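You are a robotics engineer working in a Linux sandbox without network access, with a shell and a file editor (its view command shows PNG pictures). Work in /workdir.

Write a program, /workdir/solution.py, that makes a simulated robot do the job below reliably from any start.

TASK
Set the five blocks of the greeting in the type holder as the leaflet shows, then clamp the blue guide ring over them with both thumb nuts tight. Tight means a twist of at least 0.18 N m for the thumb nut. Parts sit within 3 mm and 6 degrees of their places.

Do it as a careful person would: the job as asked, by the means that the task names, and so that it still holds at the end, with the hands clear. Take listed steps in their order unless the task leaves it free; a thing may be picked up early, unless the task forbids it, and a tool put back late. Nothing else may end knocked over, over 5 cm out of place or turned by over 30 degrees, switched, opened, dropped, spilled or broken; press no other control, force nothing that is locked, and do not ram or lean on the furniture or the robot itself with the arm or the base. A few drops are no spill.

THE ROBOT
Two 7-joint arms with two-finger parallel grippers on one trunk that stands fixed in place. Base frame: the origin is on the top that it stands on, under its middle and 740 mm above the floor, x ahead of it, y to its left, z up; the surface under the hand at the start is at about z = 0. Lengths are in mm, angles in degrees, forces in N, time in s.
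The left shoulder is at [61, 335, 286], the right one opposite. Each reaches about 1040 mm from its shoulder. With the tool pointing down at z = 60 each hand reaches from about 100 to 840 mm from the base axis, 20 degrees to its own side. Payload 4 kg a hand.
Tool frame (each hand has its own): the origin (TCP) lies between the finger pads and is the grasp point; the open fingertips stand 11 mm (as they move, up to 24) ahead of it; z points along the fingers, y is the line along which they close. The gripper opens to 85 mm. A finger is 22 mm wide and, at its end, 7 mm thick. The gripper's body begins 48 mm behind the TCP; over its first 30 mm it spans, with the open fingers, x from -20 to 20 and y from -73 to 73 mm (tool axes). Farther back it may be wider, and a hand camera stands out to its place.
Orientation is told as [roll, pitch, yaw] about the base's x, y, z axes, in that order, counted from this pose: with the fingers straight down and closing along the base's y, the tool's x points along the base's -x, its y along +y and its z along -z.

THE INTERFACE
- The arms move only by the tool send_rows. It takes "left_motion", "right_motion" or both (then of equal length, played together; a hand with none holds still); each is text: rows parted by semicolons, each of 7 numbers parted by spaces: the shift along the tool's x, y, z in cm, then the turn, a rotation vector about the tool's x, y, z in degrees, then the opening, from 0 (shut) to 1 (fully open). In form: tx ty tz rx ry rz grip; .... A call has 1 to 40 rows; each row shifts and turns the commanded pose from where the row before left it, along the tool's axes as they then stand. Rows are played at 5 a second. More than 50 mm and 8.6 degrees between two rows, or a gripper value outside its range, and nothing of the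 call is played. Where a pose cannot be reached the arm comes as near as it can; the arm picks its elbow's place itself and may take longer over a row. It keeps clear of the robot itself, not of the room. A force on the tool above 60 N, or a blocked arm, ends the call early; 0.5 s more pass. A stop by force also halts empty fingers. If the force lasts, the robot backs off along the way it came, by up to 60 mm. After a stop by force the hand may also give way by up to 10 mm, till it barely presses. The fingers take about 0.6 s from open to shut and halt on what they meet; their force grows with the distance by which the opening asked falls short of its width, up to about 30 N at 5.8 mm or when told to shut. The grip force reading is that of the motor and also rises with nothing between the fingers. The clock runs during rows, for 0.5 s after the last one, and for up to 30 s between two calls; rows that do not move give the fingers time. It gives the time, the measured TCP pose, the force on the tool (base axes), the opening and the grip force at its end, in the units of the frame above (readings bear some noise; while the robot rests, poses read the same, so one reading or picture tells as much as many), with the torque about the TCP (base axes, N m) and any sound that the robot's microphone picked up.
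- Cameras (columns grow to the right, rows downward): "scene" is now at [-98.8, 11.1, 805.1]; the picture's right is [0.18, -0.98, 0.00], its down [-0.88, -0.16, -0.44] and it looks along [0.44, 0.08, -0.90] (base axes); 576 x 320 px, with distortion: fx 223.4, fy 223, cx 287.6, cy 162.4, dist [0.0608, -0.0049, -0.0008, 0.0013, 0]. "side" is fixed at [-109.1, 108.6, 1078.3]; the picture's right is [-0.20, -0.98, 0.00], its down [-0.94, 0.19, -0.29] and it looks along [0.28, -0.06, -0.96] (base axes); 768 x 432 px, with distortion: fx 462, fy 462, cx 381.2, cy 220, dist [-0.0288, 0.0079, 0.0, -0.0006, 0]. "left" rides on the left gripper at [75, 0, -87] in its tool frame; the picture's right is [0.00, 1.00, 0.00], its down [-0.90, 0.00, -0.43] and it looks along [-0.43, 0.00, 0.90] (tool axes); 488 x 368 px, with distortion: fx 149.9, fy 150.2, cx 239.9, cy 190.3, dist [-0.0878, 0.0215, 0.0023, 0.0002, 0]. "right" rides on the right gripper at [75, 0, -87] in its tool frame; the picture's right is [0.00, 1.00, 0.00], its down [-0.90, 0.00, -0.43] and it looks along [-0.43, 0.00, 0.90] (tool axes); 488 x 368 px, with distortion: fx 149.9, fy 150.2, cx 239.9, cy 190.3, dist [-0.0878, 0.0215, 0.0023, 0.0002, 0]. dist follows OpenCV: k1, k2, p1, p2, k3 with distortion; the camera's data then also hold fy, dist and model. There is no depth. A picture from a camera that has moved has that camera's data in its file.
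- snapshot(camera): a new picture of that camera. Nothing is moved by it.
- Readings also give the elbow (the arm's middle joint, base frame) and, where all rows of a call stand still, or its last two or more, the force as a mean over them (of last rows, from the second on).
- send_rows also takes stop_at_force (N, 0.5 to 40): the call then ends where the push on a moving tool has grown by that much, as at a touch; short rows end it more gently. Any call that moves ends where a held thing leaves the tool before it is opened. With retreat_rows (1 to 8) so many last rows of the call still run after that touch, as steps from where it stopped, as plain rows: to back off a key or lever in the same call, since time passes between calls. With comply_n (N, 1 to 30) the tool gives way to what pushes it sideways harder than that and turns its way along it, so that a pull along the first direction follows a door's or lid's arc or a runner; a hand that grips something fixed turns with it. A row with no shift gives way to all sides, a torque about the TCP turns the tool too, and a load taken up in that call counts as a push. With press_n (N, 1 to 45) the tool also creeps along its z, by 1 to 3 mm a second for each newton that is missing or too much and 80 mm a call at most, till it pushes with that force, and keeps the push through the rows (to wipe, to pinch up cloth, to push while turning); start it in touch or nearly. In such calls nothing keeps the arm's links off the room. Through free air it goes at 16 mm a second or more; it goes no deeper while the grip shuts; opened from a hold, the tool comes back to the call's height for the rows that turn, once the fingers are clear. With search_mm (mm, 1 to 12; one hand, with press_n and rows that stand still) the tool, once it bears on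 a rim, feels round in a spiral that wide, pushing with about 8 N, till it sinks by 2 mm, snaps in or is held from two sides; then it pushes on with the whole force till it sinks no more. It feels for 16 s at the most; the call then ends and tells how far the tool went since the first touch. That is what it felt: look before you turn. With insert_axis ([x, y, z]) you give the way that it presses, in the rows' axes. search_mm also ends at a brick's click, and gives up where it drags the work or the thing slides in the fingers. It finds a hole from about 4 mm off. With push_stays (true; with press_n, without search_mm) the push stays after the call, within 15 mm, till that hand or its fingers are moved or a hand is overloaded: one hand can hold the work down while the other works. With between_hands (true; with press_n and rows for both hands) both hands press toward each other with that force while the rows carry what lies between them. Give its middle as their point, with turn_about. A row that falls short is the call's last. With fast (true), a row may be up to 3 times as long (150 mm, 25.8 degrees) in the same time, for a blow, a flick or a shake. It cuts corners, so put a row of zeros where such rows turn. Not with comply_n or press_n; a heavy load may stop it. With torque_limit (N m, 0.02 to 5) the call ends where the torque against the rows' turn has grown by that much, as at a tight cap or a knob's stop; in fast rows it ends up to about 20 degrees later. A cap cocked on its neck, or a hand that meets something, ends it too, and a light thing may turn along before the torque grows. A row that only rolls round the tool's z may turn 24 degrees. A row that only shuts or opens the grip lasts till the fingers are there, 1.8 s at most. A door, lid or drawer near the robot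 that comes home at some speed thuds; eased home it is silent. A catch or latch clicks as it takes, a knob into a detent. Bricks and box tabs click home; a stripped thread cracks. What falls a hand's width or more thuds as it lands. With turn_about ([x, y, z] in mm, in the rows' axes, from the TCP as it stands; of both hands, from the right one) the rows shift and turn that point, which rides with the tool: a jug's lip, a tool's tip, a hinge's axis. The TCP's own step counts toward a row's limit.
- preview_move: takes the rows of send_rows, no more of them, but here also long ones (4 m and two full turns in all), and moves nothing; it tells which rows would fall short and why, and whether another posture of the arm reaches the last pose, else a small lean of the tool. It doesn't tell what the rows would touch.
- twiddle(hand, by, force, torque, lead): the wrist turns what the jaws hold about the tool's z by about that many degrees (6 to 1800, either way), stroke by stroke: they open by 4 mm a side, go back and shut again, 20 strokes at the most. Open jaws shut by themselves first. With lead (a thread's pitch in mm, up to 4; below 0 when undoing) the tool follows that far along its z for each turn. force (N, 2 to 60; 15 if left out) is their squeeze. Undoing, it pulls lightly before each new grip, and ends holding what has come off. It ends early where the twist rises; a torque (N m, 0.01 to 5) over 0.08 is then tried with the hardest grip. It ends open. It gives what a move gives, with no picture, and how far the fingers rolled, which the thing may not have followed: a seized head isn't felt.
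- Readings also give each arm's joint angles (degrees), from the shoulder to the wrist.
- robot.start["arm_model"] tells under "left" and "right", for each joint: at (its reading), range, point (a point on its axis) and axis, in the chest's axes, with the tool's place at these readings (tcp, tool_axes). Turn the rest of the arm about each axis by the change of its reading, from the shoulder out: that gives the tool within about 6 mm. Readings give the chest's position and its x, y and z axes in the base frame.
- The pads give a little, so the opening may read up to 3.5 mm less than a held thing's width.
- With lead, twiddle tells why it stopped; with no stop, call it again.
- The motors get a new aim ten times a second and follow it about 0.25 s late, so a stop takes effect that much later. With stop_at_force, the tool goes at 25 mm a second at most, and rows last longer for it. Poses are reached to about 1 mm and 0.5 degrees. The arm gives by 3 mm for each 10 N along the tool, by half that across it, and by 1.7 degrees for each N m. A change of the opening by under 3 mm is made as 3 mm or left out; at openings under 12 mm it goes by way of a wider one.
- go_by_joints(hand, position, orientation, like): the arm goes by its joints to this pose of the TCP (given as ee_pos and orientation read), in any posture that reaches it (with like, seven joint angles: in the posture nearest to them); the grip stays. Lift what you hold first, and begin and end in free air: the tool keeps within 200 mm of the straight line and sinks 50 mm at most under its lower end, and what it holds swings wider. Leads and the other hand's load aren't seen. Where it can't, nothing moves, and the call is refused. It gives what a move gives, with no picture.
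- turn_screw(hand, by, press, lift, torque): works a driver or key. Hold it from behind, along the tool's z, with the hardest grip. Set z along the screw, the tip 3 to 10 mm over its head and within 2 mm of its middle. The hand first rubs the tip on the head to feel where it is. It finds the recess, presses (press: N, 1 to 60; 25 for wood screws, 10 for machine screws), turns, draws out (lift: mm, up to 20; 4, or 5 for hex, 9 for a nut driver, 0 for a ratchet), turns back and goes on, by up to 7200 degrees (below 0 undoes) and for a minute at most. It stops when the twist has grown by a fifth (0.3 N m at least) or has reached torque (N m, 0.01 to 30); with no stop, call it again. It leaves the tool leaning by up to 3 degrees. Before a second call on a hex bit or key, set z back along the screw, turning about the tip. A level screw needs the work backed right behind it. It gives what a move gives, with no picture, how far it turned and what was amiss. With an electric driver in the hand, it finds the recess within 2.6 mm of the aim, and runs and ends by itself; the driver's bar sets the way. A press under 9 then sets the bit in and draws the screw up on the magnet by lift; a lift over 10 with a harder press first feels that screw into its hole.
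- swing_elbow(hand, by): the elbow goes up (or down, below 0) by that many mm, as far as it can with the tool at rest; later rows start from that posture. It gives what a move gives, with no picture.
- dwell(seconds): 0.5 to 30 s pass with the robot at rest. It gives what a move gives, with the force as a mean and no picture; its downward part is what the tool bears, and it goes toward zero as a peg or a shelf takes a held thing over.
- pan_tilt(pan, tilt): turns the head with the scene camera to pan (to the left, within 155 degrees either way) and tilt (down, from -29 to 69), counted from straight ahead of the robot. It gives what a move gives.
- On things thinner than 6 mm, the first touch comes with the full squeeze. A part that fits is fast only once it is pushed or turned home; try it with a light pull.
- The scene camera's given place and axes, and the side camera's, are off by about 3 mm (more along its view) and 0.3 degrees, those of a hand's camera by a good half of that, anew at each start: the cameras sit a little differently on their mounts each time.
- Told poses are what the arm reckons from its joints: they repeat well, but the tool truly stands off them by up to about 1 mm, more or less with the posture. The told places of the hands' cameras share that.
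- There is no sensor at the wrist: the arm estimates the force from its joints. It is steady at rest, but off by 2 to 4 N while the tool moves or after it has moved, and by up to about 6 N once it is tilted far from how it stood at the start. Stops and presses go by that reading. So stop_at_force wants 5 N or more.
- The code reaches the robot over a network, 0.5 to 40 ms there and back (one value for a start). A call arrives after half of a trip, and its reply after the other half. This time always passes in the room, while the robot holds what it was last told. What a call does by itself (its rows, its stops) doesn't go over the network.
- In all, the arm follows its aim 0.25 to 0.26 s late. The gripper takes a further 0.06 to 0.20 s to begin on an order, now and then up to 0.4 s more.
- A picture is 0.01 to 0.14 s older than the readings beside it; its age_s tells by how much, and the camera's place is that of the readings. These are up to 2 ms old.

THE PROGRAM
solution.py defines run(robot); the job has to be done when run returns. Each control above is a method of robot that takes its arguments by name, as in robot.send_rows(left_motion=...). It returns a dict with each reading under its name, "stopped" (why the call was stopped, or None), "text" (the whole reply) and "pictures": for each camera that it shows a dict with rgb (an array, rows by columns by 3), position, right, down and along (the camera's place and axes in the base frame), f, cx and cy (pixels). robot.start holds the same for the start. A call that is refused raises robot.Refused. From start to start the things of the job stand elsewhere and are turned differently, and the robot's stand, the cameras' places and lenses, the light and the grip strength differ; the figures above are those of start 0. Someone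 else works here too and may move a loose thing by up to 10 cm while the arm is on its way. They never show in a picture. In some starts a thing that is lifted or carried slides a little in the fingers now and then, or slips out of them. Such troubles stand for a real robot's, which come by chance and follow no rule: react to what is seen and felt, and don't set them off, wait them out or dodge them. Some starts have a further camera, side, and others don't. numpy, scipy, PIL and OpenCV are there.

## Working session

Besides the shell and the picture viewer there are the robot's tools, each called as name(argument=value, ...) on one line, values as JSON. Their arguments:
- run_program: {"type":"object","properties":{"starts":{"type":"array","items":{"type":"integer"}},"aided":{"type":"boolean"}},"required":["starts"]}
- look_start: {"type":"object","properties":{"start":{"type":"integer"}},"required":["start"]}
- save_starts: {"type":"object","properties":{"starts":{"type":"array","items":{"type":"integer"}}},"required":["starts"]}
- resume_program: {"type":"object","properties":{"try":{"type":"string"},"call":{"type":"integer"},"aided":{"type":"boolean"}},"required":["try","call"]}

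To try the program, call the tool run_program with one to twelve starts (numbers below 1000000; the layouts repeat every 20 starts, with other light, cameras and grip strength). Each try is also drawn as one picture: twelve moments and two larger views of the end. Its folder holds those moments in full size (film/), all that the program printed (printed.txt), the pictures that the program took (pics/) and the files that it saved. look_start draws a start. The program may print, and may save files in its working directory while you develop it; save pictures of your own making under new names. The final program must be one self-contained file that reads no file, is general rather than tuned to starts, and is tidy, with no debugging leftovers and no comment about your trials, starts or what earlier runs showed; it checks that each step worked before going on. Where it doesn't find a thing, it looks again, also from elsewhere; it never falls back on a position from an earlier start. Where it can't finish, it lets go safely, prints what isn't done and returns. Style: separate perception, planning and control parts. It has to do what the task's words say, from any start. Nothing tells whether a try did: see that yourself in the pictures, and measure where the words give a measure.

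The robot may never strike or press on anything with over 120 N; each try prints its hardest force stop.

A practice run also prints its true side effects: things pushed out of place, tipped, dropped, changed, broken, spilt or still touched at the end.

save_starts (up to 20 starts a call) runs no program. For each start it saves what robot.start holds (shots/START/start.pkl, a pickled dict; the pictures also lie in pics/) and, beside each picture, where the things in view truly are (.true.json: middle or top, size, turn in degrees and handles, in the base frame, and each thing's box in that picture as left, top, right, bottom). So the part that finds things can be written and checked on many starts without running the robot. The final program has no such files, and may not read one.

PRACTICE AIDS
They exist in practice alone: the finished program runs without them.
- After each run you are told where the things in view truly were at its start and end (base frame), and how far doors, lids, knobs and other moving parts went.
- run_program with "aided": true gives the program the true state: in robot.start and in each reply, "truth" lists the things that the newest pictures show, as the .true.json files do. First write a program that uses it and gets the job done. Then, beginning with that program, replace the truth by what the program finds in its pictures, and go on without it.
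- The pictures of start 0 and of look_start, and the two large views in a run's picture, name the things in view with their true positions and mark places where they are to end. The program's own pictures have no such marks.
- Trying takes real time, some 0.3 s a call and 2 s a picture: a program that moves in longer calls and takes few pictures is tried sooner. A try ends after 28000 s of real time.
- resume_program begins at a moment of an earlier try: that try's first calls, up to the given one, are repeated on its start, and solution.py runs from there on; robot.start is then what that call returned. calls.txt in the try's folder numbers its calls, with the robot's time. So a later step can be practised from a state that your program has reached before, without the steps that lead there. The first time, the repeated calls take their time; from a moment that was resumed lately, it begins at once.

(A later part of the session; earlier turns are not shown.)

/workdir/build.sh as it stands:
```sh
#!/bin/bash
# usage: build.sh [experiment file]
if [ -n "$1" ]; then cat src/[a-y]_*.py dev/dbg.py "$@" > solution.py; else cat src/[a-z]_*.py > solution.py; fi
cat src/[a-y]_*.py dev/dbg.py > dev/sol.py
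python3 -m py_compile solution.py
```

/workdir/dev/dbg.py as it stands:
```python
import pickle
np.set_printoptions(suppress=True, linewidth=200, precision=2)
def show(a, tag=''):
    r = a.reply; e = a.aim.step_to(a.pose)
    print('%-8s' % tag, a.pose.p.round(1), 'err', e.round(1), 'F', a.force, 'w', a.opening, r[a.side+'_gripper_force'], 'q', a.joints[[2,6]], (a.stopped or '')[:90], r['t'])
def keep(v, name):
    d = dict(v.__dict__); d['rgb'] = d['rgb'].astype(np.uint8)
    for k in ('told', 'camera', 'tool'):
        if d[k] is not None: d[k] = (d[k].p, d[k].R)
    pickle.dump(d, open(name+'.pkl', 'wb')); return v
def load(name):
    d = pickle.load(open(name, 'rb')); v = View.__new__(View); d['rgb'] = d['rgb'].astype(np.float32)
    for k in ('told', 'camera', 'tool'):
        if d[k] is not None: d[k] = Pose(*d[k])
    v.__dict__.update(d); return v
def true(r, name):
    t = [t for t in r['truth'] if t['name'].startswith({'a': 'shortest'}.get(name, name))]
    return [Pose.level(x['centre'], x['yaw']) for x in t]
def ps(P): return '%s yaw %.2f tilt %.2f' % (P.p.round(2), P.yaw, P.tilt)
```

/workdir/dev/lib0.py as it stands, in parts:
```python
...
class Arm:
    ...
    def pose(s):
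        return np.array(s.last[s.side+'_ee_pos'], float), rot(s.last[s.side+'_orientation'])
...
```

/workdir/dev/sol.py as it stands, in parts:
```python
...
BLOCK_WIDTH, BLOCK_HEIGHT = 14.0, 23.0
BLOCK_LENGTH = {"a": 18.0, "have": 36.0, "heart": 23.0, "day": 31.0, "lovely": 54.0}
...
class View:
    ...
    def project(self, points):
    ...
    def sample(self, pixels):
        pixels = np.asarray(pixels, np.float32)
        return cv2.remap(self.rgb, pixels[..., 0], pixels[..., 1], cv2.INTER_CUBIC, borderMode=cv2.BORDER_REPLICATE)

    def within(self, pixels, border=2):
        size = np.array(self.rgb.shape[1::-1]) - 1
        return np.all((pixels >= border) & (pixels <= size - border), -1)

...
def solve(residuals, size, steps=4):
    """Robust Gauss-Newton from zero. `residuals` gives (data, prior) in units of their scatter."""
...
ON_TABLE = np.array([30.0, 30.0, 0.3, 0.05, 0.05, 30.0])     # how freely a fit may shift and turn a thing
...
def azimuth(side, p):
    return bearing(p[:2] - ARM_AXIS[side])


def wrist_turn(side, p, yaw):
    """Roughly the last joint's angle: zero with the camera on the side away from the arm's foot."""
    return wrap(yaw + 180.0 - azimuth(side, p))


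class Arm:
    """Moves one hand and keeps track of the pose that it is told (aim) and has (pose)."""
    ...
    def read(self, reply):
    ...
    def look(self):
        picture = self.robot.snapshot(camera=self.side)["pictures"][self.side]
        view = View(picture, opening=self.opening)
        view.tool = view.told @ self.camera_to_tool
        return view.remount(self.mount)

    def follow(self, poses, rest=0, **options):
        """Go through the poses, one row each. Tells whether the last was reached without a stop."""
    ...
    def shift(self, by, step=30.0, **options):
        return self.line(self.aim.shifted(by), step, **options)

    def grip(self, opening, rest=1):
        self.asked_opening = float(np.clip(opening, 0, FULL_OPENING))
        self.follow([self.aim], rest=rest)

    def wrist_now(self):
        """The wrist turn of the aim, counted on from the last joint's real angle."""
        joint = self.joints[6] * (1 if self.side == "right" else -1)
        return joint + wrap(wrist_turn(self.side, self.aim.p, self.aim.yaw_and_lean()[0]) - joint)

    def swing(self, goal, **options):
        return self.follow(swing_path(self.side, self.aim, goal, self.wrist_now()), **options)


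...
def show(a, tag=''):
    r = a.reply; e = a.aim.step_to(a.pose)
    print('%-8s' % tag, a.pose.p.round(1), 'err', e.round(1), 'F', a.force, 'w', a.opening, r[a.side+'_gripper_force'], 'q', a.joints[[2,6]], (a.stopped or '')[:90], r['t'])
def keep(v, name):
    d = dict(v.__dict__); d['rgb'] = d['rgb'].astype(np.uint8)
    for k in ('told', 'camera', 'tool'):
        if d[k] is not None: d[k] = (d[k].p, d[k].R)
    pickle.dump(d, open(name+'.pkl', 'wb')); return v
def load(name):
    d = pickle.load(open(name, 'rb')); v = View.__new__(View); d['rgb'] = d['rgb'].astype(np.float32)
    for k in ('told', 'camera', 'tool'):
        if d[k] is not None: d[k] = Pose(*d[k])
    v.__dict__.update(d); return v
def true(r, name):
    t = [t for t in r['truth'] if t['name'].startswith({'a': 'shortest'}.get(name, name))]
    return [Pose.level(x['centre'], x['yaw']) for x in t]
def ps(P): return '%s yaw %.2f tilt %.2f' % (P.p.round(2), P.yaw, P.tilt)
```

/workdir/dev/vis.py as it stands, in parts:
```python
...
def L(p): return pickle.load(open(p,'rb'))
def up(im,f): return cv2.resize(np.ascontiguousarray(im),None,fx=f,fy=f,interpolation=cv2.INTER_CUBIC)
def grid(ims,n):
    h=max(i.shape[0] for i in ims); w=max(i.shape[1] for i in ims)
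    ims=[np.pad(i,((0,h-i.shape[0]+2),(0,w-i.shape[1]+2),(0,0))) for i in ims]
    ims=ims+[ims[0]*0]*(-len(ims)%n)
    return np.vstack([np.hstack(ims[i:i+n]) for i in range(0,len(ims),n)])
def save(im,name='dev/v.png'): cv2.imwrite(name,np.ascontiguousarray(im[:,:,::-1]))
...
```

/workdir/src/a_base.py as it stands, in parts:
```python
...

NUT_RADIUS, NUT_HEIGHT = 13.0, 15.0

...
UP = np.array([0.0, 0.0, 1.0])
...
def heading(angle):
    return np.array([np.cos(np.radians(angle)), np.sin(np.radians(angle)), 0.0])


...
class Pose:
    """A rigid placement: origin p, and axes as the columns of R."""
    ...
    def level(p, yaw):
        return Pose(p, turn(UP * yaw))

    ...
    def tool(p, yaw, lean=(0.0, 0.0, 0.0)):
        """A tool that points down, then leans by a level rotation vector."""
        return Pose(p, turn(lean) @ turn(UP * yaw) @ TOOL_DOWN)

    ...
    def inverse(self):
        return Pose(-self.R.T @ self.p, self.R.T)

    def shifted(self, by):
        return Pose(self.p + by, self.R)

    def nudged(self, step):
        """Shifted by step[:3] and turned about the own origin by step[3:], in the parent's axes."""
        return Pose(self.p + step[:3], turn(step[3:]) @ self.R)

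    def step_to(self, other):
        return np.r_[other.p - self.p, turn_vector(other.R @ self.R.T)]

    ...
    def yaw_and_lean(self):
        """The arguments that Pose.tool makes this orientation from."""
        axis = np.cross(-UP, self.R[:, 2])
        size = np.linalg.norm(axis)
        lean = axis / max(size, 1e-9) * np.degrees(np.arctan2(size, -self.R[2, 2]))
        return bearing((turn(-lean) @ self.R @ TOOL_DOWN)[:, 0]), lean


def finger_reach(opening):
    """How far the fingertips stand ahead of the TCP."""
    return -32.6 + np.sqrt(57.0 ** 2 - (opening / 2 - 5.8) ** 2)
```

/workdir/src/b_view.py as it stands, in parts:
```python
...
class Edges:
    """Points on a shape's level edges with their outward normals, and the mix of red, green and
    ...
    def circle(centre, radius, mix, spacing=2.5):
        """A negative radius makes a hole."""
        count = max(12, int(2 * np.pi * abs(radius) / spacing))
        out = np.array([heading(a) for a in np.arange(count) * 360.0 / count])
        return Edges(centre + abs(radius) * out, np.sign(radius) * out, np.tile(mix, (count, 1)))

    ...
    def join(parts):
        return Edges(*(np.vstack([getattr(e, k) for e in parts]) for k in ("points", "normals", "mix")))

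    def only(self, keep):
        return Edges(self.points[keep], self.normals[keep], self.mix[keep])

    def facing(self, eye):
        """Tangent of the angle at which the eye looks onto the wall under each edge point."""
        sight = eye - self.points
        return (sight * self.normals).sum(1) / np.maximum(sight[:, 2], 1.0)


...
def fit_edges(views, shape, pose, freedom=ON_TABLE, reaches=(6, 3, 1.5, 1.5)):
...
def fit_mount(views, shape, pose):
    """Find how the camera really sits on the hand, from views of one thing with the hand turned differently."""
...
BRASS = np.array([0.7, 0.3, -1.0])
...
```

View /workdir/dev/v.png

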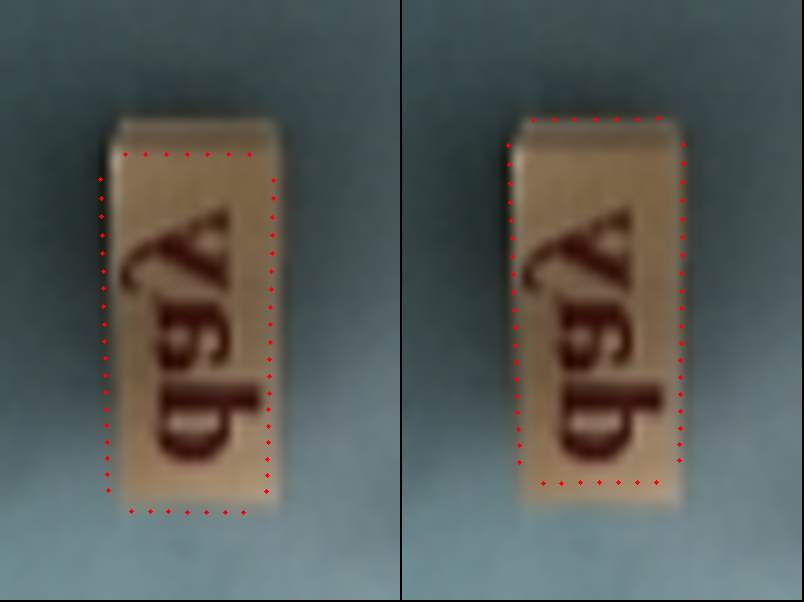

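```bash
cd /workdir; python3 - <<'E'
import re
s=open('src/b_view.py').read()
s+='''def nut_shape(eye):
    """The nut's origin is in its upper face."""
    top = Edges.circle(np.zeros(3), NUT_RADIUS, BRASS, 1.5)
    foot = Edges.circle(-UP * NUT_HEIGHT, NUT_RADIUS, BRASS, 1.5)
    return Edges.join([top.only(top.facing(eye) < 0.0), foot.only(foot.facing(eye) > 0.1),
                       Edges.circle(np.zeros(3), -NUT_BORE, BRASS, 0.8)])


'''
open('src/b_view.py','w').write(s)
s=open('src/a_base.py').read()
s=s.replace("NUT_RADIUS, NUT_HEIGHT = 13.0, 15.0","NUT_RADIUS, NUT_HEIGHT, NUT_BORE = 13.0, 15.0, 2.7")
open('src/a_base.py','w').write(s)
E
cat > dev/expc.py <<'E'
def near_yaw(a, p, yaw, period=180, want=0):
    return min((yaw + k*period for k in range(int(360/period))), key=lambda y: abs(wrist_turn(a.side, p, y)-want))
def over(a, p, yaw, z, back=75):
    a.swing(Pose.tool(np.r_[p[:2], z] + heading(yaw)*back, yaw), rest=2)
def settle(a, goal, tol=0.25, n=4):
    for i in range(n):
        e = a.pose.step_to(goal)
        if np.abs(e[:2]).max() < tol and abs(e[5]) < 0.3 and i: break
        g = a.aim.nudged(e*0.8) if i else goal
        a.follow([g.shifted(UP*4)]*2+[g], rest=1); print('   settle', a.pose.step_to(goal).round(1))
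def calib(a, H):
    views = []
    for k, phi in enumerate((100, 0, -100)):
        yaw = phi*(1 if a.wrist_now() > 0 or k else 1) + azimuth(a.side, H.p) - 180
        if not k: over(a, H.p, yaw, 200, 35)
        over(a, H.p, yaw, 75, 35)
        views.append(keep(a.look(), 'cal%d' % k))
    a.mount, fit = fit_mount(views, holder_shape, H)
    print('mount', a.mount, ps(fit.pose), fit.share, fit.count)
    return fit.pose
E
cat > dev/exp5.py <<'E'
def run(robot):
    S = robot.start
    a, b = Arm(robot, 'right'), Arm(robot, 'left')
    H = true(S, 'type holder')[0]; H.p[2] = 0
    H = calib(a, H)
    G = true(S, 'guide')[0]; G.p[2] = 18
    yaw = near_yaw(a, G.p, G.yaw)
    over(a, G.p, yaw, 75, 35); f = fit_edges([keep(a.look(), 'ring_top')], ring_shape, G); G = f.pose; print('ring', ps(G), f.share)
    yaw = near_yaw(a, G.p, G.yaw); side = G.R[:, 1]*(1 if G.R[1, 1] > 0 else -1)
    g = Pose.tool(np.r_[(G.p + side*39.1)[:2], 10.5+finger_reach(12)], yaw)
    a.grip(22); a.swing(g.shifted(UP*25)); settle(a, g, .5); keep(a.look(), 'ring_pre'); a.grip(0, 3); show(a, 'shut'); keep(a.look(), 'ring_shut')
    hold = a.pose.inverse() @ G
    a.shift(UP*50, 15, rest=2); show(a, 'up'); v = keep(a.look(), 'ring_up')
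    f = fit_edges([v], ring_shape, v.tool @ hold, np.array([3, 3, 3, 3, 3, 3.])); print('in hand', (v.tool @ hold).step_to(f.pose), f.share); hold = v.tool.inverse() @ f.pose
    T = [H @ Pose.level([0, 0, 30], k) @ hold.inverse() for k in (0, 180)]
    T = min(T, key=lambda t: abs(wrist_turn(a.side, t.p, t.yaw_and_lean()[0])))
    a.swing(T.shifted(UP*40)); settle(a, T.shifted(UP*22)); keep(a.look(), 'ring_hover')
    a.shift(-UP*26, 2, stop_at_force=5); show(a, 'down'); print('   dz', a.pose.p[2]-T.p[2]); keep(a.look(), 'ring_down')
    a.grip(17); a.shift(UP*45, 10); a.grip(40)
    for k, N in enumerate(true(S, 'thumb')):
        N.p[2] = 15
        yaw = 0
        over(a, N.p, yaw, 70, 0); over(a, N.p, yaw, 50, 0); f = fit_edges([keep(a.look(), 'nut_top')], nut_shape, N, reaches=(3, 1.5, 1.5)); N = Pose(f.pose.p); print('nut', ps(N), f.share)
        g = Pose.tool(np.r_[N.p[:2], 4+finger_reach(26)], yaw)
        settle(a, g, .4); keep(a.look(), 'nut_pre'); a.grip(0, 3); show(a, 'shut'); keep(a.look(), 'nut_shut')
        hold = a.pose.inverse() @ N
        a.shift(UP*55, 15, rest=2); v = keep(a.look(), 'nut_up')
        f = fit_edges([v], nut_shape, v.tool @ hold, np.array([3, 3, .1, .1, .1, .1]), (2, 1.5)); print('in hand', (v.tool @ hold).step_to(f.pose), f.share); hold = v.tool.inverse() @ f.pose
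        P = H([60*(1-2*k), 0, 44+15]); yaw = azimuth(a.side, P)-180
        T = Pose.tool([0, 0, 0], yaw); T = T.shifted(P - T(hold.p))
        a.swing(T.shifted(UP*12)); settle(a, T.shifted(UP*1.5)); keep(a.look(), 'nut_hover%d' % k)
        a.shift(-UP*16, 1, stop_at_force=5); show(a, 'down'); print('   dz', a.pose.p[2]-T.p[2]); keep(a.look(), 'nut_down%d' % k)
        for i in range(6):
            r = robot.twiddle(hand='right', by=720 if i < 2 else 1800, lead=0.8 if k == 0 else 1.0, torque=0.3); a.read(r); a.aim = a.pose
            print(r['text'].split('\n')[0:2], r['text'].split('\n')[-1], [l for l in r['text'].split('\n') if ':' not in l[:25]], r['right_torque']); show(a, 'tw'); print('   dz', a.pose.p[2]-T.p[2]); keep(a.look(), 'nut_tw%d%d' % (k, i))
            if i == 0: print(r['text'], r.keys())
            if r['stopped']: break
        a.asked_opening = 40; a.grip(40); a.shift(UP*40)
        f = fit_edges([a.look()], holder_shape, H); print('holder', H.step_to(f.pose), f.share); H = f.pose
    for nm in ('day', 'heart', 'lovely', 'a', 'have'):
        B = true(S, nm)[0]
        for k, (yaw, back) in enumerate(((0, 20), (-25, 40), (-50, 30)) if nm == 'day' else ((-100, 40), (-70, 60), (-40, 70)) if nm != 'have' else ((0, 75), (-25, 65), (20, 75))):
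            if not k: a.shift(UP*40); over(a, B.p, yaw, 90, back)
            over(a, B.p, yaw, 45, back); show(a, nm); keep(a.look(), 'gl_%s%d' % (nm, k))
E
./build.sh dev/expc.py dev/exp5.py
```

```text
(no output)
```

run_program(starts=[0], aided=true)

```text
start 0: the program ran to its end; ended at 338 s after 116 calls; force stops 0; side effects: ty nut1 on the floor; picture: runs/007_start0/film.png
truly, at the start (base frame, mm): type holder middle [253.0, 108.0, 22.0], turned -79.0 degrees; have type block middle [85.0, 12.0, 12.0], turned 116.0 degrees; shortest type block middle [102.0, 133.0, 12.0], turned 146.0 degrees; day type block middle [405.0, 109.0, 12.0], turned 158.0 degrees; heart type block middle [263.0, 259.0, 12.0], turned -33.0 degrees; lovely type block middle [202.0, 253.0, 12.0], turned -97.0 degrees; guide ring middle [267.0, -141.0, 15.0], turned -101.0 degrees; thumb nut middle [391.0, 19.0, 8.0], turned -101.0 degrees; thumb nut middle [425.0, -51.0, 8.0], turned -15.0 degrees; leaflet middle [572.0, -16.0, 133.0], turned -89.0 degrees; ring rest middle [267.0, -141.0, 6.0], turned -101.0 degrees
truly, at the end (base frame, mm): type holder middle [252.0, 107.0, 22.0], turned -79.0 degrees; have type block middle [85.0, 12.0, 12.0], turned 116.0 degrees; shortest type block middle [102.0, 133.0, 12.0], turned 146.0 degrees; day type block middle [405.0, 109.0, 12.0], turned 158.0 degrees; heart type block middle [263.0, 259.0, 12.0], turned -33.0 degrees; lovely type block middle [202.0, 253.0, 12.0], turned -97.0 degrees; guide ring middle [252.0, 107.0, 28.0], turned -79.0 degrees; thumb nut middle [263.0, 48.0, 38.0], turned 59.0 degrees; thumb nut middle [-566.0, -166.0, -722.0], turned 160.0 degrees; ring rest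 middle [267.0, -141.0, 6.0], turned -101.0 degrees; leaflet middle [572.0, -16.0, 133.0], turned -89.0 degrees
7.9]
chest position: [0.0, -0.1, 285.9]
chest axes: [[1.0, 0.0, 0.0], [0.0, 1.0, 0.0], [0.0, 0.0, 1.0]]
head pan, tilt: [10.2, 63.8]
fingers rolled: 190.0
strokes: 2
stopped: the grip shut on nothing dict_keys(['stopped', 'text', 't', 'left_ee_pos', 'left_orientation', 'left_wrist_force', 'left_mean force', 'left_torque', 'left_grip_width', 'left_gripper_force', 'left_joint angles', 'left_elbow', 'right_ee_pos', 'right_orientation', 'right_wrist_force', 'right_mean force', 'right_torque', 'right_grip_width', 'right_gripper_force', 'right_joint angles', 'right_elbow', 'chest position', 'chest axes', 'head pan, tilt', 'fingers rolled', 'strokes', 'truth', 'pictures'])
holder [3.83 2.75 0.12 0.   0.01 3.12] 0.4057971014492754
day      [424.6 108.8  44.9] err [-0.4 -0.2 -0.1  0.1  0.1 -0. ] F [ 0.3 -0.1  0.1] w 40.0 0.1 q [-38.7 103.7]  299.5
day      [441.6  91.8  44.4] err [ 0.3 -0.3 -0.6  0.1  0.   0.2] F [ 0.2  0.  -0.8] w 40.0 0.0 q [-33.2  84.4]  301.2
day      [424.6  86.   44.7] err [ 0.3 -0.  -0.3  0.1 -0.   0.2] F [ 1.3 -0.8  0.2] w 40.0 0.0 q [-27.2  61.5]  302.9
heart    [255.8 219.4  44.6] err [-0.3 -0.2 -0.4 -0.2  0.1  0.3] F [-0.4 -1.1 -0.4] w 40.0 0.1 q [-14.4   0.3]  308.1
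heart    [283.7 202.2  44.1] err [ 0.2 -0.4 -0.9 -0.  -0.2  0. ] F [ 0.   0.6 -1.3] w 40.0 0.0 q [-21.6  27.6]  310.0
heart    [316.6 213.4  44.7] err [-0.  -0.6 -0.3 -0.1  0.1  0.2] F [ 0.4 -0.9  0.2] w 40.0 0.0 q [-29.   57.4]  311.9
lovely   [194.9 212.7  44.7] err [-0.2 -0.9 -0.3 -0.1  0.1 -0.1] F [ 0.9 -0.5 -1.5] w 40.0 0.1 q [-14.5  -6.6]  317.1
lovely   [222.6 196.3  44.6] err [ 0.1 -0.3 -0.4  0.1 -0.2 -0.1] F [ 0.2 -0.5 -0.3] w 40.0 0.1 q [-22.1  20.3]  319.0
lovely   [254.  209.6  45.8] err [-1.6  1.6  0.8  0.1  0.2 -0. ] F [-1.8  1.8 -1.2] w 40.0 0.1 q [-29.9  49.5]  320.9
a        [95.  93.1 45.1] err [-0.1 -0.5  0.1 -0.  -0.1  0.2] F [ 1.1 -0.3 -0.3] w 40.0 0.0 q [-13.8 -19.7]  326.3
a        [122.   76.   44.6] err [-0.5 -0.6 -0.4  0.1 -0.2 -0. ] F [ 1.2  0.5 -0.8] w 40.0 0.1 q [-21.9   4.9]  328.2
a        [155.9  87.3  45.5] err [ 0.3 -0.7  0.5  0.2 -0.1  0.3] F [ 1.2 -0.1 -1.9] w 40.0 0.0 q [-30.8  32.4]  330.1
have     [159.8  11.4  44.8] err [-0.2 -0.6 -0.2 -0.   0.1  0.4] F [ 0.8 -0.3  0.4] w 40.0 0.0 q [-39.8  61.4]  334.5
have     [144.3 -15.7  44.9] err [ 0.4 -0.2 -0.1  0.   0.   0.3] F [-0.4  0.9 -0.4] w 40.0 0.1 q [-32.1  38.8]  336.2
have     [156.   36.9  44.9] err [ 0.5 -0.8 -0.1  0.2  0.1  0.3] F [ 0.7 -1.8 -1.7] w 40.0 0.0 q [-45.4  77.3]  338.4
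```

```bash
cd /workdir; grep -v -E '^(left_|right_|chest|head)' runs/007_start0/printed.txt | cut -c1-260 | head -64; python3 -c "
import sys; sys.path.insert(0,'dev')
from vis import *
ims=[up(L(f'runs/007_start0/{n}.pkl')['rgb'][120:270,170:310],3.4) for n in ['ring_shut','ring_hover','nut_top','nut_shut','nut_hover0','nut_down0','nut_hover1','nut_down1']]
save(grid(ims,4))
"
```

```text
mount [ 0.97  2.03 -2.29  0.03 -0.22  0.  ] [252.76 108.38  -0.04] yaw -78.51 tilt 0.06 0.9170653907496013 575
ring [ 267.04 -140.65   17.35] yaw -100.89 tilt 0.04 0.9642857142857143
   settle [-0.3 -0.3 -0.8  0.1  0.1 -0.3]
shut     [ 228.9 -132.9   35.8] err [ 0.3  0.4  0.9 -0.  -0.1  0.3] F [0.2 0.2 0.8] w 11.2 29.8 q [ 8.5 52. ]  21.8
up       [ 229.2 -133.    85.5] err [0.6 0.3 0.6 0.  0.  0.3] F [-0.2 -0.1 -1.5] w 11.2 30.2 q [19.9 47.6]  23.5
in hand [ 0.95  1.09 -0.28 -0.87 -0.03  0.47] 0.9354838709677419
   settle [ 0.1 -0.2 -0.1 -0.3 -0.1 -0.3]
down     [214.3 100.5  48.1] err [ 0.2  0.8  0.  -0.2 -0.   0.2] F [ 0.9 -0.7  0.4] w 11.2 29.7 q [11.2 43.1] stopped in row 13 (right hand): the force on the tool changed by as much as was asked; the 30.2
   dz -0.6996332889382231
nut [388.98  19.85  15.  ] yaw 0.00 tilt 0.00 0.7083333333333334
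   settle [ 0.2 -0.4  0.1  0.2  0.   0. ]
shut     [388.8  20.2  27.7] err [-0.2  0.4 -0.2 -0.2  0.   0. ] F [ 0.2 -1.   0. ] w 25.2 30.0 q [ -8.8 124.4]  42.1
in hand [ 0.11  0.65 -0.01  0.    0.02  0.  ] 0.6981132075471698
   settle [ 0.5 -0.1  0.2  0.   0.  -0.3]
   settle [ 0.5 -0.2  0.1  0.   0.   0.2]
   settle [-1.1  0.5  0.1  0.   0.   0.2]
   settle [-0.1  0.4  0.3  0.  -0.1 -0.3]
down     [264.7  50.6  64.7] err [ 0.3  0.4  0.  -0.1  0.   0.4] F [ 3.4  1.3 -2.4] w 25.2 29.5 q [21.6 19.8] stopped in row 10 (right hand): the force on the tool changed by as much as was asked; the 55.8
   dz -6.908141057031003
['t: 104.6', 'left_ee_pos: [525.9, 464.9, 289.3]'] strokes: 5 [] [0.01, -0.04, -0.12]
tw       [263.4  48.6  62.7] err [0. 0. 0. 0. 0. 0.] F [ 0.  -0.6 -1.1] w 38.4 0.0 q [  44.1 -142.2]  104.6
   dz -8.908141057031003
t: 104.6
fingers rolled: 720.0
strokes: 5 dict_keys(['stopped', 'text', 't', 'left_ee_pos', 'left_orientation', 'left_wrist_force', 'left_mean force', 'left_torque', 'left_grip_width', 'left_gripper_force', 'left_joint angles', 'left_elbow', 'right_ee_pos', 'right_orientation', 'right_wrist
['t: 163.0', 'left_ee_pos: [525.9, 464.9, 289.4]'] strokes: 5 [] [-0.08, -0.15, -0.09]
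tw       [264.1  49.4  60.6] err [0. 0. 0. 0. 0. 0.] F [ 0.   0.4 -0.4] w 38.4 0.1 q [  38.  -146.3]  163.0
   dz -11.008141057031004
['t: 240.0', 'left_ee_pos: [525.9, 464.9, 289.4]'] stopped: the twist at the wrist rose to the torque asked for [] [0.14, 0.08, 0.05]
tw       [264.2  49.1  59. ] err [0. 0. 0. 0. 0. 0.] F [ 0.9 -0.8 -0.6] w 38.4 0.0 q [ -6.5 -26.2] the twist at the wrist rose to the torque asked for 240.0
   dz -12.608141057031006
holder [-1.   -0.62 -0.14  0.    0.   -0.87] 0.3717948717948718
nut [423.77 -49.77  15.  ] yaw 0.00 tilt 0.00 0.6944444444444444
   settle [-0.1 -0.9 -0.1  0.2  0.  -0.2]
   settle [-0.6  0.1  0.2 -0.3 -0.1 -0.2]
   settle [ 0.5 -0.1 -0.1  0.2 -0.   0.3]
   settle [-0.1 -0.3  0.   0.2  0.  -0.2]
shut     [423.9 -49.6  27.7] err [ 0.4  0.8 -0.3  0.2  0.2  0.3] F [ 0.7  0.8 -0.4] w 25.2 29.8 q [-40.4 104.2]  255.3
in hand [-1.03  0.68 -0.02 -0.    0.03  0.  ] 0.5636363636363636
   settle [ 0.8 -0.2  0.6  0.2 -0.1  0. ]
   settle [-0.3 -0.3 -0.1  0.1 -0.   0. ]
   settle [-0.4  0.1  0.6  0.2 -0.1  0. ]
   settle [ 0.3  0.6  0.  -0.4 -0.1  0. ]
down     [239.6 165.3  71.7] err [-0.4 -0.2  0.  -0.1  0.3 -0. ] F [ 0.6 -0.7  1.2] w 25.2 29.5 q [-14.1 -10.1] stopped in row 6 (right hand): the force on the tool changed by as much as was asked; the  268.3
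   dz 0.08181114943413093
['t: 290.3', 'left_ee_pos: [525.9, 464.9, 289.4]'] stopped: the grip shut on nothing [] [-0.21, 0.05, -0.16]
tw       [240.  165.7  75.7] err [0. 0. 0. 0. 0. 0.] F [0.3 1.  0.5] w 0.0 24.1 q [-11.4 -18.6] the grip shut on nothing 290.3
   dz 4.081811149434131
t: 290.3
fingers rolled: 190.0
strokes: 2
stopped: the grip shut on nothing dict_keys(['stopped', 'text', 't', 'left_ee_pos', 'left_orientation', 'left_wrist_force', 'left_mean force', 'left_torque', 'left_grip_width', 'left_gripper_force', 'left_joint angles', 'left_elbow', 'right_ee_pos', 'right_ori
holder [3.83 2.75 0.12 0.   0.01 3.12] 0.4057971014492754
day      [424.6 108.8  44.9] err [-0.4 -0.2 -0.1  0.1  0.1 -0. ] F [ 0.3 -0.1  0.1] w 40.0 0.1 q [-38.7 103.7]  299.5
day      [441.6  91.8  44.4] err [ 0.3 -0.3 -0.6  0.1  0.   0.2] F [ 0.2  0.  -0.8] w 40.0 0.0 q [-33.2  84.4]  301.2
day      [424.6  86.   44.7] err [ 0.3 -0.  -0.3  0.1 -0.   0.2] F [ 1.3 -0.8  0.2] w 40.0 0.0 q [-27.2  61.5]  302.9
heart    [255.8 219.4  44.6] err [-0.3 -0.2 -0.4 -0.2  0.1  0.3] F [-0.4 -1.1 -0.4] w 40.0 0.1 q [-14.4   0.3]  308.1
heart    [283.7 202.2  44.1] err [ 0.2 -0.4 -0.9 -0.  -0.2  0. ] F [ 0.   0.6 -1.3] w 40.0 0.0 q [-21.6  27.6]  310.0
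heart    [316.6 213.4  44.7] err [-0.  -0.6 -0.3 -0.1  0.1  0.2] F [ 0.4 -0.9  0.2] w 40.0 0.0 q [-29.   57.4]  311.9
lovely   [194.9 212.7  44.7] err [-0.2 -0.9 -0.3 -0.1  0.1 -0.1] F [ 0.9 -0.5 -1.5] w 40.0 0.1 q [-14.5  -6.6]  317.1
lovely   [222.6 196.3  44.6] err [ 0.1 -0.3 -0.4  0.1 -0.2 -0.1] F [ 0.2 -0.5 -0.3] w 40.0 0.1 q [-22.1  20.3]  319.0
lovely   [254.  209.6  45.8] err [-1.6  1.6  0.8  0.1  0.2 -0. ] F [-1.8  1.8 -1.2] w 40.0 0.1 q [-29.9  49.5]  320.9
a        [95.  93.1 45.1] err [-0.1 -0.5  0.1 -0.  -0.1  0.2] F [ 1.1 -0.3 -0.3] w 40.0 0.0 q [-13.8 -19.7]  326.3
a        [122.   76.   44.6] err [-0.5 -0.6 -0.4  0.1 -0.2 -0. ] F [ 1.2  0.5 -0.8] w 40.0 0.1 q [-21.9   4.9]  328.2
```

View /workdir/dev/v.png

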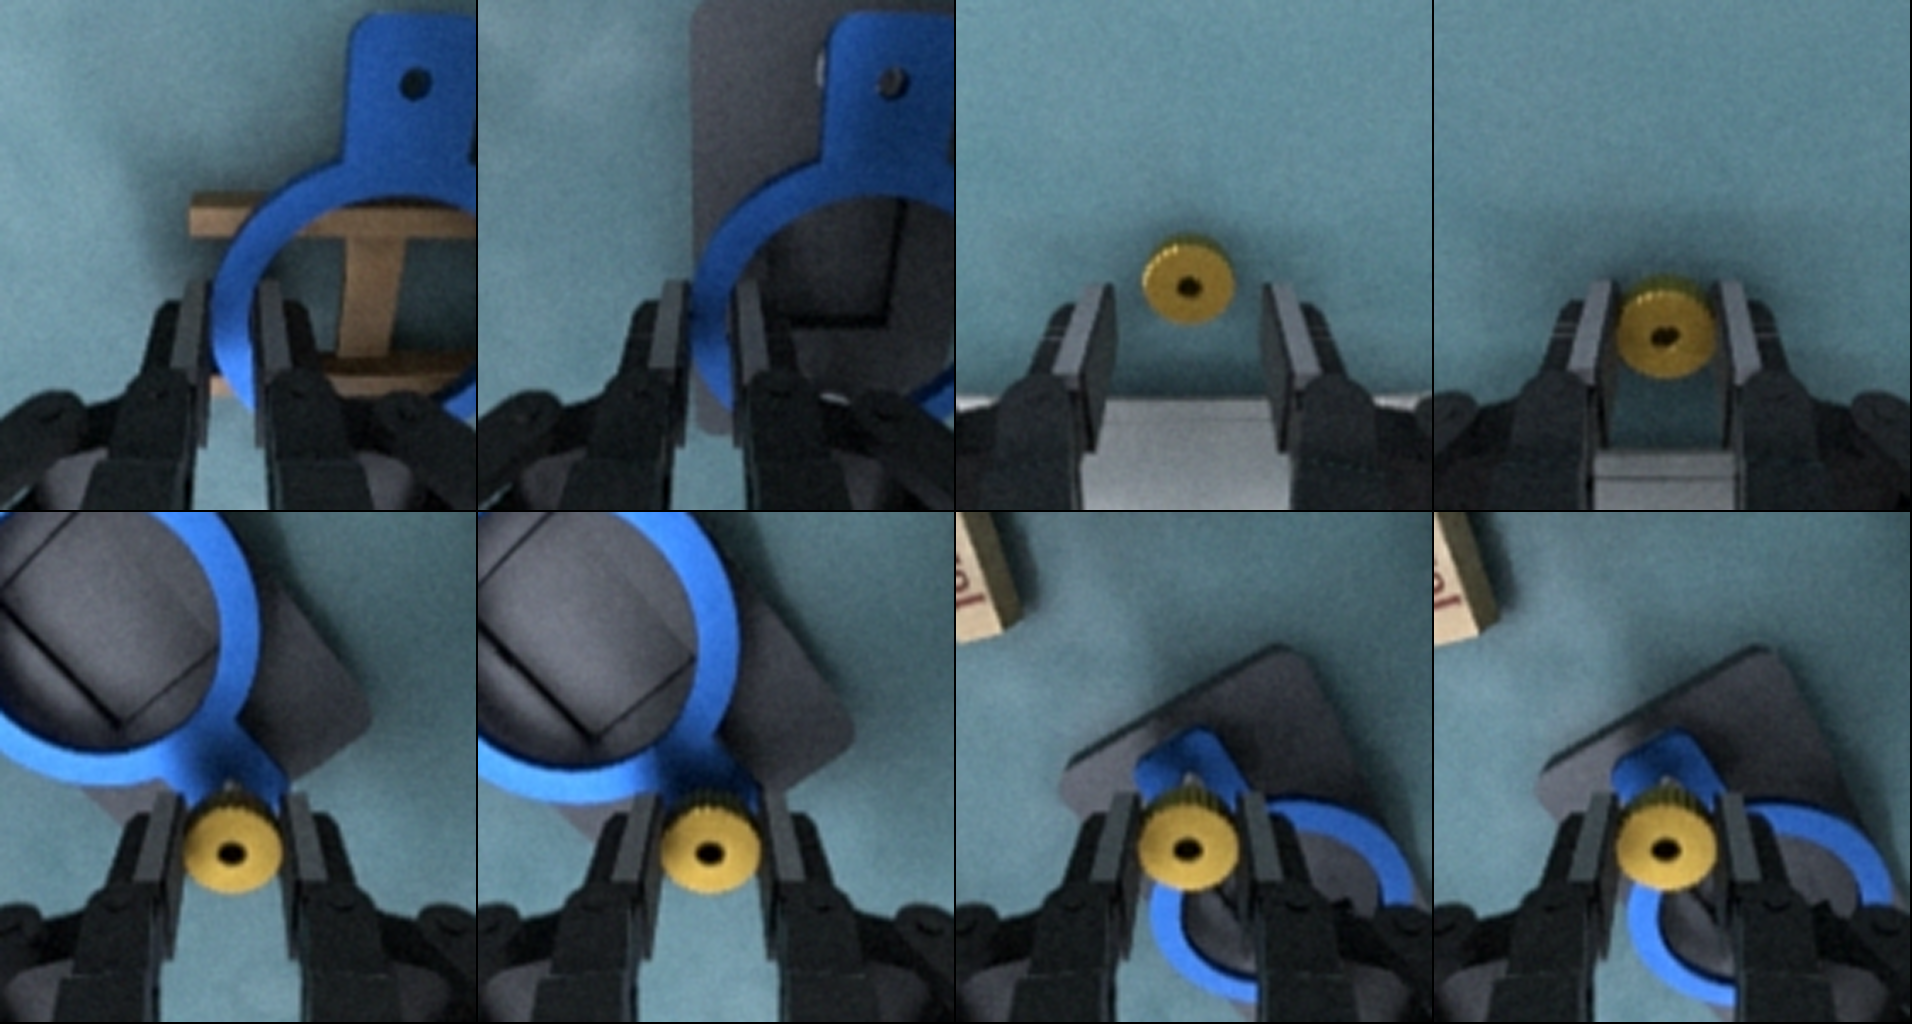

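```bash
cd /workdir; cat > src/c_block.py <<'E'
# ======================================================================================
# Perception: type blocks, by drawing a block and comparing the drawing with the picture
# ======================================================================================

GLYPH_STEP = 0.5
GLYPH_SHADES = " .+#"
GLYPHS = {}


def glyph(name, blur):
    """Ink cover of a block's face, blurred by so many mm."""
    rows = GLYPHS.get(name, " ").strip("\n").split("\n")
    ink = np.array([[GLYPH_SHADES.index(c) for c in row.strip("|")] for row in rows], np.float32) / 3
    return ndimage.gaussian_filter(np.pad(ink, 8), blur / GLYPH_STEP)


def block_half(name):
    return np.array([BLOCK_LENGTH[name], BLOCK_WIDTH, BLOCK_HEIGHT]) / 2


CORNER_SIGNS = np.array(list(itertools.product((-1.0, 1.0), repeat=3)))
FACES = [(axis, sign) for axis in range(3) for sign in (1, -1)]
PIXEL_BLUR = 0.75


class BlockPatch:
    """The pixels round a block, in two colour channels in which the ground behind it is blank."""

    def __init__(self, view, name, pose, border=4):
        self.view, self.name, self.half = view, name, block_half(name)
        corners = view.project(pose(CORNER_SIGNS * self.half))
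        low, high = np.floor(corners.min(0)) - border, np.ceil(corners.max(0)) + border
        pixels = np.stack(np.meshgrid(np.arange(low[0], high[0] + 1), np.arange(low[1], high[1] + 1)), -1).reshape(-1, 2)
        hull = cv2.convexHull(corners.astype(np.float32))
        depth = np.array([cv2.pointPolygonTest(hull, p, True) for p in pixels.tolist()])
        keep = (depth > -border) & view.within(pixels, 0)
        pixels, depth = pixels[keep], depth[keep]
        self.rays = view.rays(pixels)
        self.flat = (self.rays @ view.camera.R)[:, :2] * view.focal[0]
        colour = view.rgb[pixels[:, 1].astype(int), pixels[:, 0].astype(int)]
        ground = np.median(colour[depth < -2], 0) if (depth < -2).any() else np.ones(3)
        basis = np.linalg.qr(np.c_[ground + 1.0, [1.0, 0.0, 0.0], [0.0, 1.0, 0.0]])[0][:, 1:]
        self.values = colour @ basis
        self.weights = np.ones(len(pixels))
        distance = (pose.p - view.camera.p) @ view.camera.R[:, 2]
        self.ink = glyph(name, 0.6 * PIXEL_BLUR * distance / view.focal[0])

    def face_cover(self, pose, axis, sign):
        a, b = [k for k in range(3) if k != axis]
        corners = np.zeros((4, 3))
        corners[:, axis], corners[:, a], corners[:, b] = sign, [-1, 1, 1, -1], [-1, -1, 1, 1]
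        q = (pose(corners * self.half) - self.view.camera.p) @ self.view.camera.R
        q = q[:, :2] / q[:, 2:] * self.view.focal[0]
        sides = np.roll(q, -1, 0) - q
        inward = sides[:, ::-1] * [-1, 1] / (np.linalg.norm(sides, axis=1, keepdims=True) + 1e-9)
        inward *= np.sign(inward[0] @ (q[2] - q[0]))
        inside = ndtr((self.flat @ inward.T - (q * inward).sum(1)) / PIXEL_BLUR)
        return np.maximum(inside[:, 0] + inside[:, 2] - 1, 0) * np.maximum(inside[:, 1] + inside[:, 3] - 1, 0)

    def layers(self, pose):
        """The drawing as a sum of layers whose colours are left open: a few shades on each face, and the ink."""
        eye, rays = pose.inverse()(self.view.camera.p), self.rays @ pose.R
        layers = []
        for axis, sign in FACES:
            if sign * eye[axis] <= self.half[axis]:
                continue
            cover = self.face_cover(pose, axis, sign)
            towards = np.minimum(sign * rays[:, axis], -1e-3) * sign
            spot = eye + rays * ((sign * self.half[axis] - eye[axis]) / towards)[:, None]
            long_axis = 2 if axis == 0 else 0
            shades = 4 if (axis, sign) == (2, 1) else 2
            place = np.clip((spot[:, long_axis] / self.half[long_axis] + 1) / 2, 0, 1) * (shades - 1)
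            hats = np.maximum(1 - np.abs(place - np.arange(shades)[:, None]), 0)
            layers += list(cover * hats)
            if (axis, sign) == (2, 1):
                middle = (np.array(self.ink.shape) - 1) / 2
                ink = ndimage.map_coordinates(self.ink, [middle[0] - spot[:, 1] / GLYPH_STEP, middle[1] + spot[:, 0] / GLYPH_STEP], order=1)
                layers.append(cover * ink)
        return np.array(layers).T

    def residuals(self, pose):
        layers = self.layers(pose) * self.weights[:, None]
        values = self.values * self.weights[:, None]
        colours = np.linalg.solve(layers.T @ layers + 1e-2 * np.eye(layers.shape[1]), layers.T @ values)
        return values - layers @ colours

    def misfit(self, pose):
        """What the drawing leaves unexplained, as a share of what is there."""
        return float(np.sqrt((self.residuals(pose) ** 2).sum() / max(((self.values * self.weights[:, None]) ** 2).sum(), 1.0)))


def fit_block(view, name, pose, freedom=ON_TABLE, rounds=2):
    """Refine a block's pose; gives the pose and the misfit."""
    start = pose
    for _ in range(rounds):
        patch = BlockPatch(view, name, pose)
        if len(patch.values) < 40:
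            return pose, 1.0
        scatter = 0.15 * np.sqrt((patch.values ** 2).mean()) + 2.0
        pose = pose.nudged(solve(lambda x: (patch.residuals(pose.nudged(x)).ravel() / scatter,
                                            start.step_to(pose.nudged(x)) / freedom), 6))
    return pose, patch.misfit(pose)


E
./build.sh dev/expc.py dev/exp5.py; cat > dev/t2.py <<'E'
from sol import *
from vis import save, up, grid
import time
T={'day':([405,109],158),'heart':([263,259],-33),'lovely':([202,253],-97),'a':([102,133],146),'have':([85,12],116)}
ims=[];out={}
for nm,(c,yaw) in T.items():
    acc=[]
    for k in range(3):
        v=load(f'runs/007_start0/gl_{nm}{k}.pkl'); t=time.time()
        P,m=fit_block(v,nm,Pose.level([*c,11.5],yaw)); print(nm,ps(P),m,time.time()-t)
        L=BLOCK_LENGTH[nm]; X,Y=np.meshgrid(np.arange(-L/2,L/2,.25)+.125,-(np.arange(-7,7,.25)+.125))
        acc.append(v.sample(v.project(P(np.stack([X,Y,X*0+11.5],-1)))))
    out[nm]=acc
    ims+=[up(np.clip(a,0,255).astype(np.uint8),2) for a in acc+[np.mean(acc,0)]]
save(grid(ims,4)); pickle.dump(out,open('dev/faces.pkl','wb'))
E
python3 dev/t2.py
```

```text
day [404.34 109.45  11.16] yaw 158.21 tilt 0.01 0.11563552586783984 0.04840588569641113
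day [404.31 109.64  12.29] yaw 158.26 tilt 0.01 0.11835713685158016 0.03105926513671875
day [404.41 109.75  11.74] yaw 158.01 tilt 0.06 0.11975551059767815 0.03957247734069824
heart [262.99 260.6   11.8 ] yaw -32.96 tilt 0.08 0.145163922127552 0.03479433059692383
heart [262.86 260.04  11.47] yaw -32.72 tilt 0.04 0.13484288598555919 0.037160634994506836
heart [262.97 259.99  11.61] yaw -33.11 tilt 0.00 0.1370690127205957 0.022589683532714844
lovely [202.09 254.69  12.4 ] yaw -97.61 tilt 0.05 0.12734260374130257 0.03662419319152832
lovely [201.97 253.96  11.61] yaw -97.58 tilt 0.03 0.12134618415305153 0.030904531478881836
lovely [201.94 253.97  11.61] yaw -97.52 tilt 0.02 0.1241940448119248 0.030913114547729492
a [101.44 134.02  12.14] yaw 146.36 tilt 0.04 0.11360496937470059 0.03265547752380371
a [101.49 133.39  11.68] yaw 146.65 tilt 0.02 0.10003824201020045 0.03278374671936035
a [101.35 133.33  12.08] yaw 146.35 tilt 0.00 0.09676477377074548 0.018002748489379883
have [84.24 13.16 11.58] yaw 115.75 tilt 0.01 0.15110624882022206 0.025819778442382812
have [84.2  13.17 10.91] yaw 115.91 tilt 0.01 0.15928995966480444 0.025892972946166992
have [84.24 13.01 11.14] yaw 115.91 tilt 0.00 0.15120054425992077 0.02420663833618164
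```

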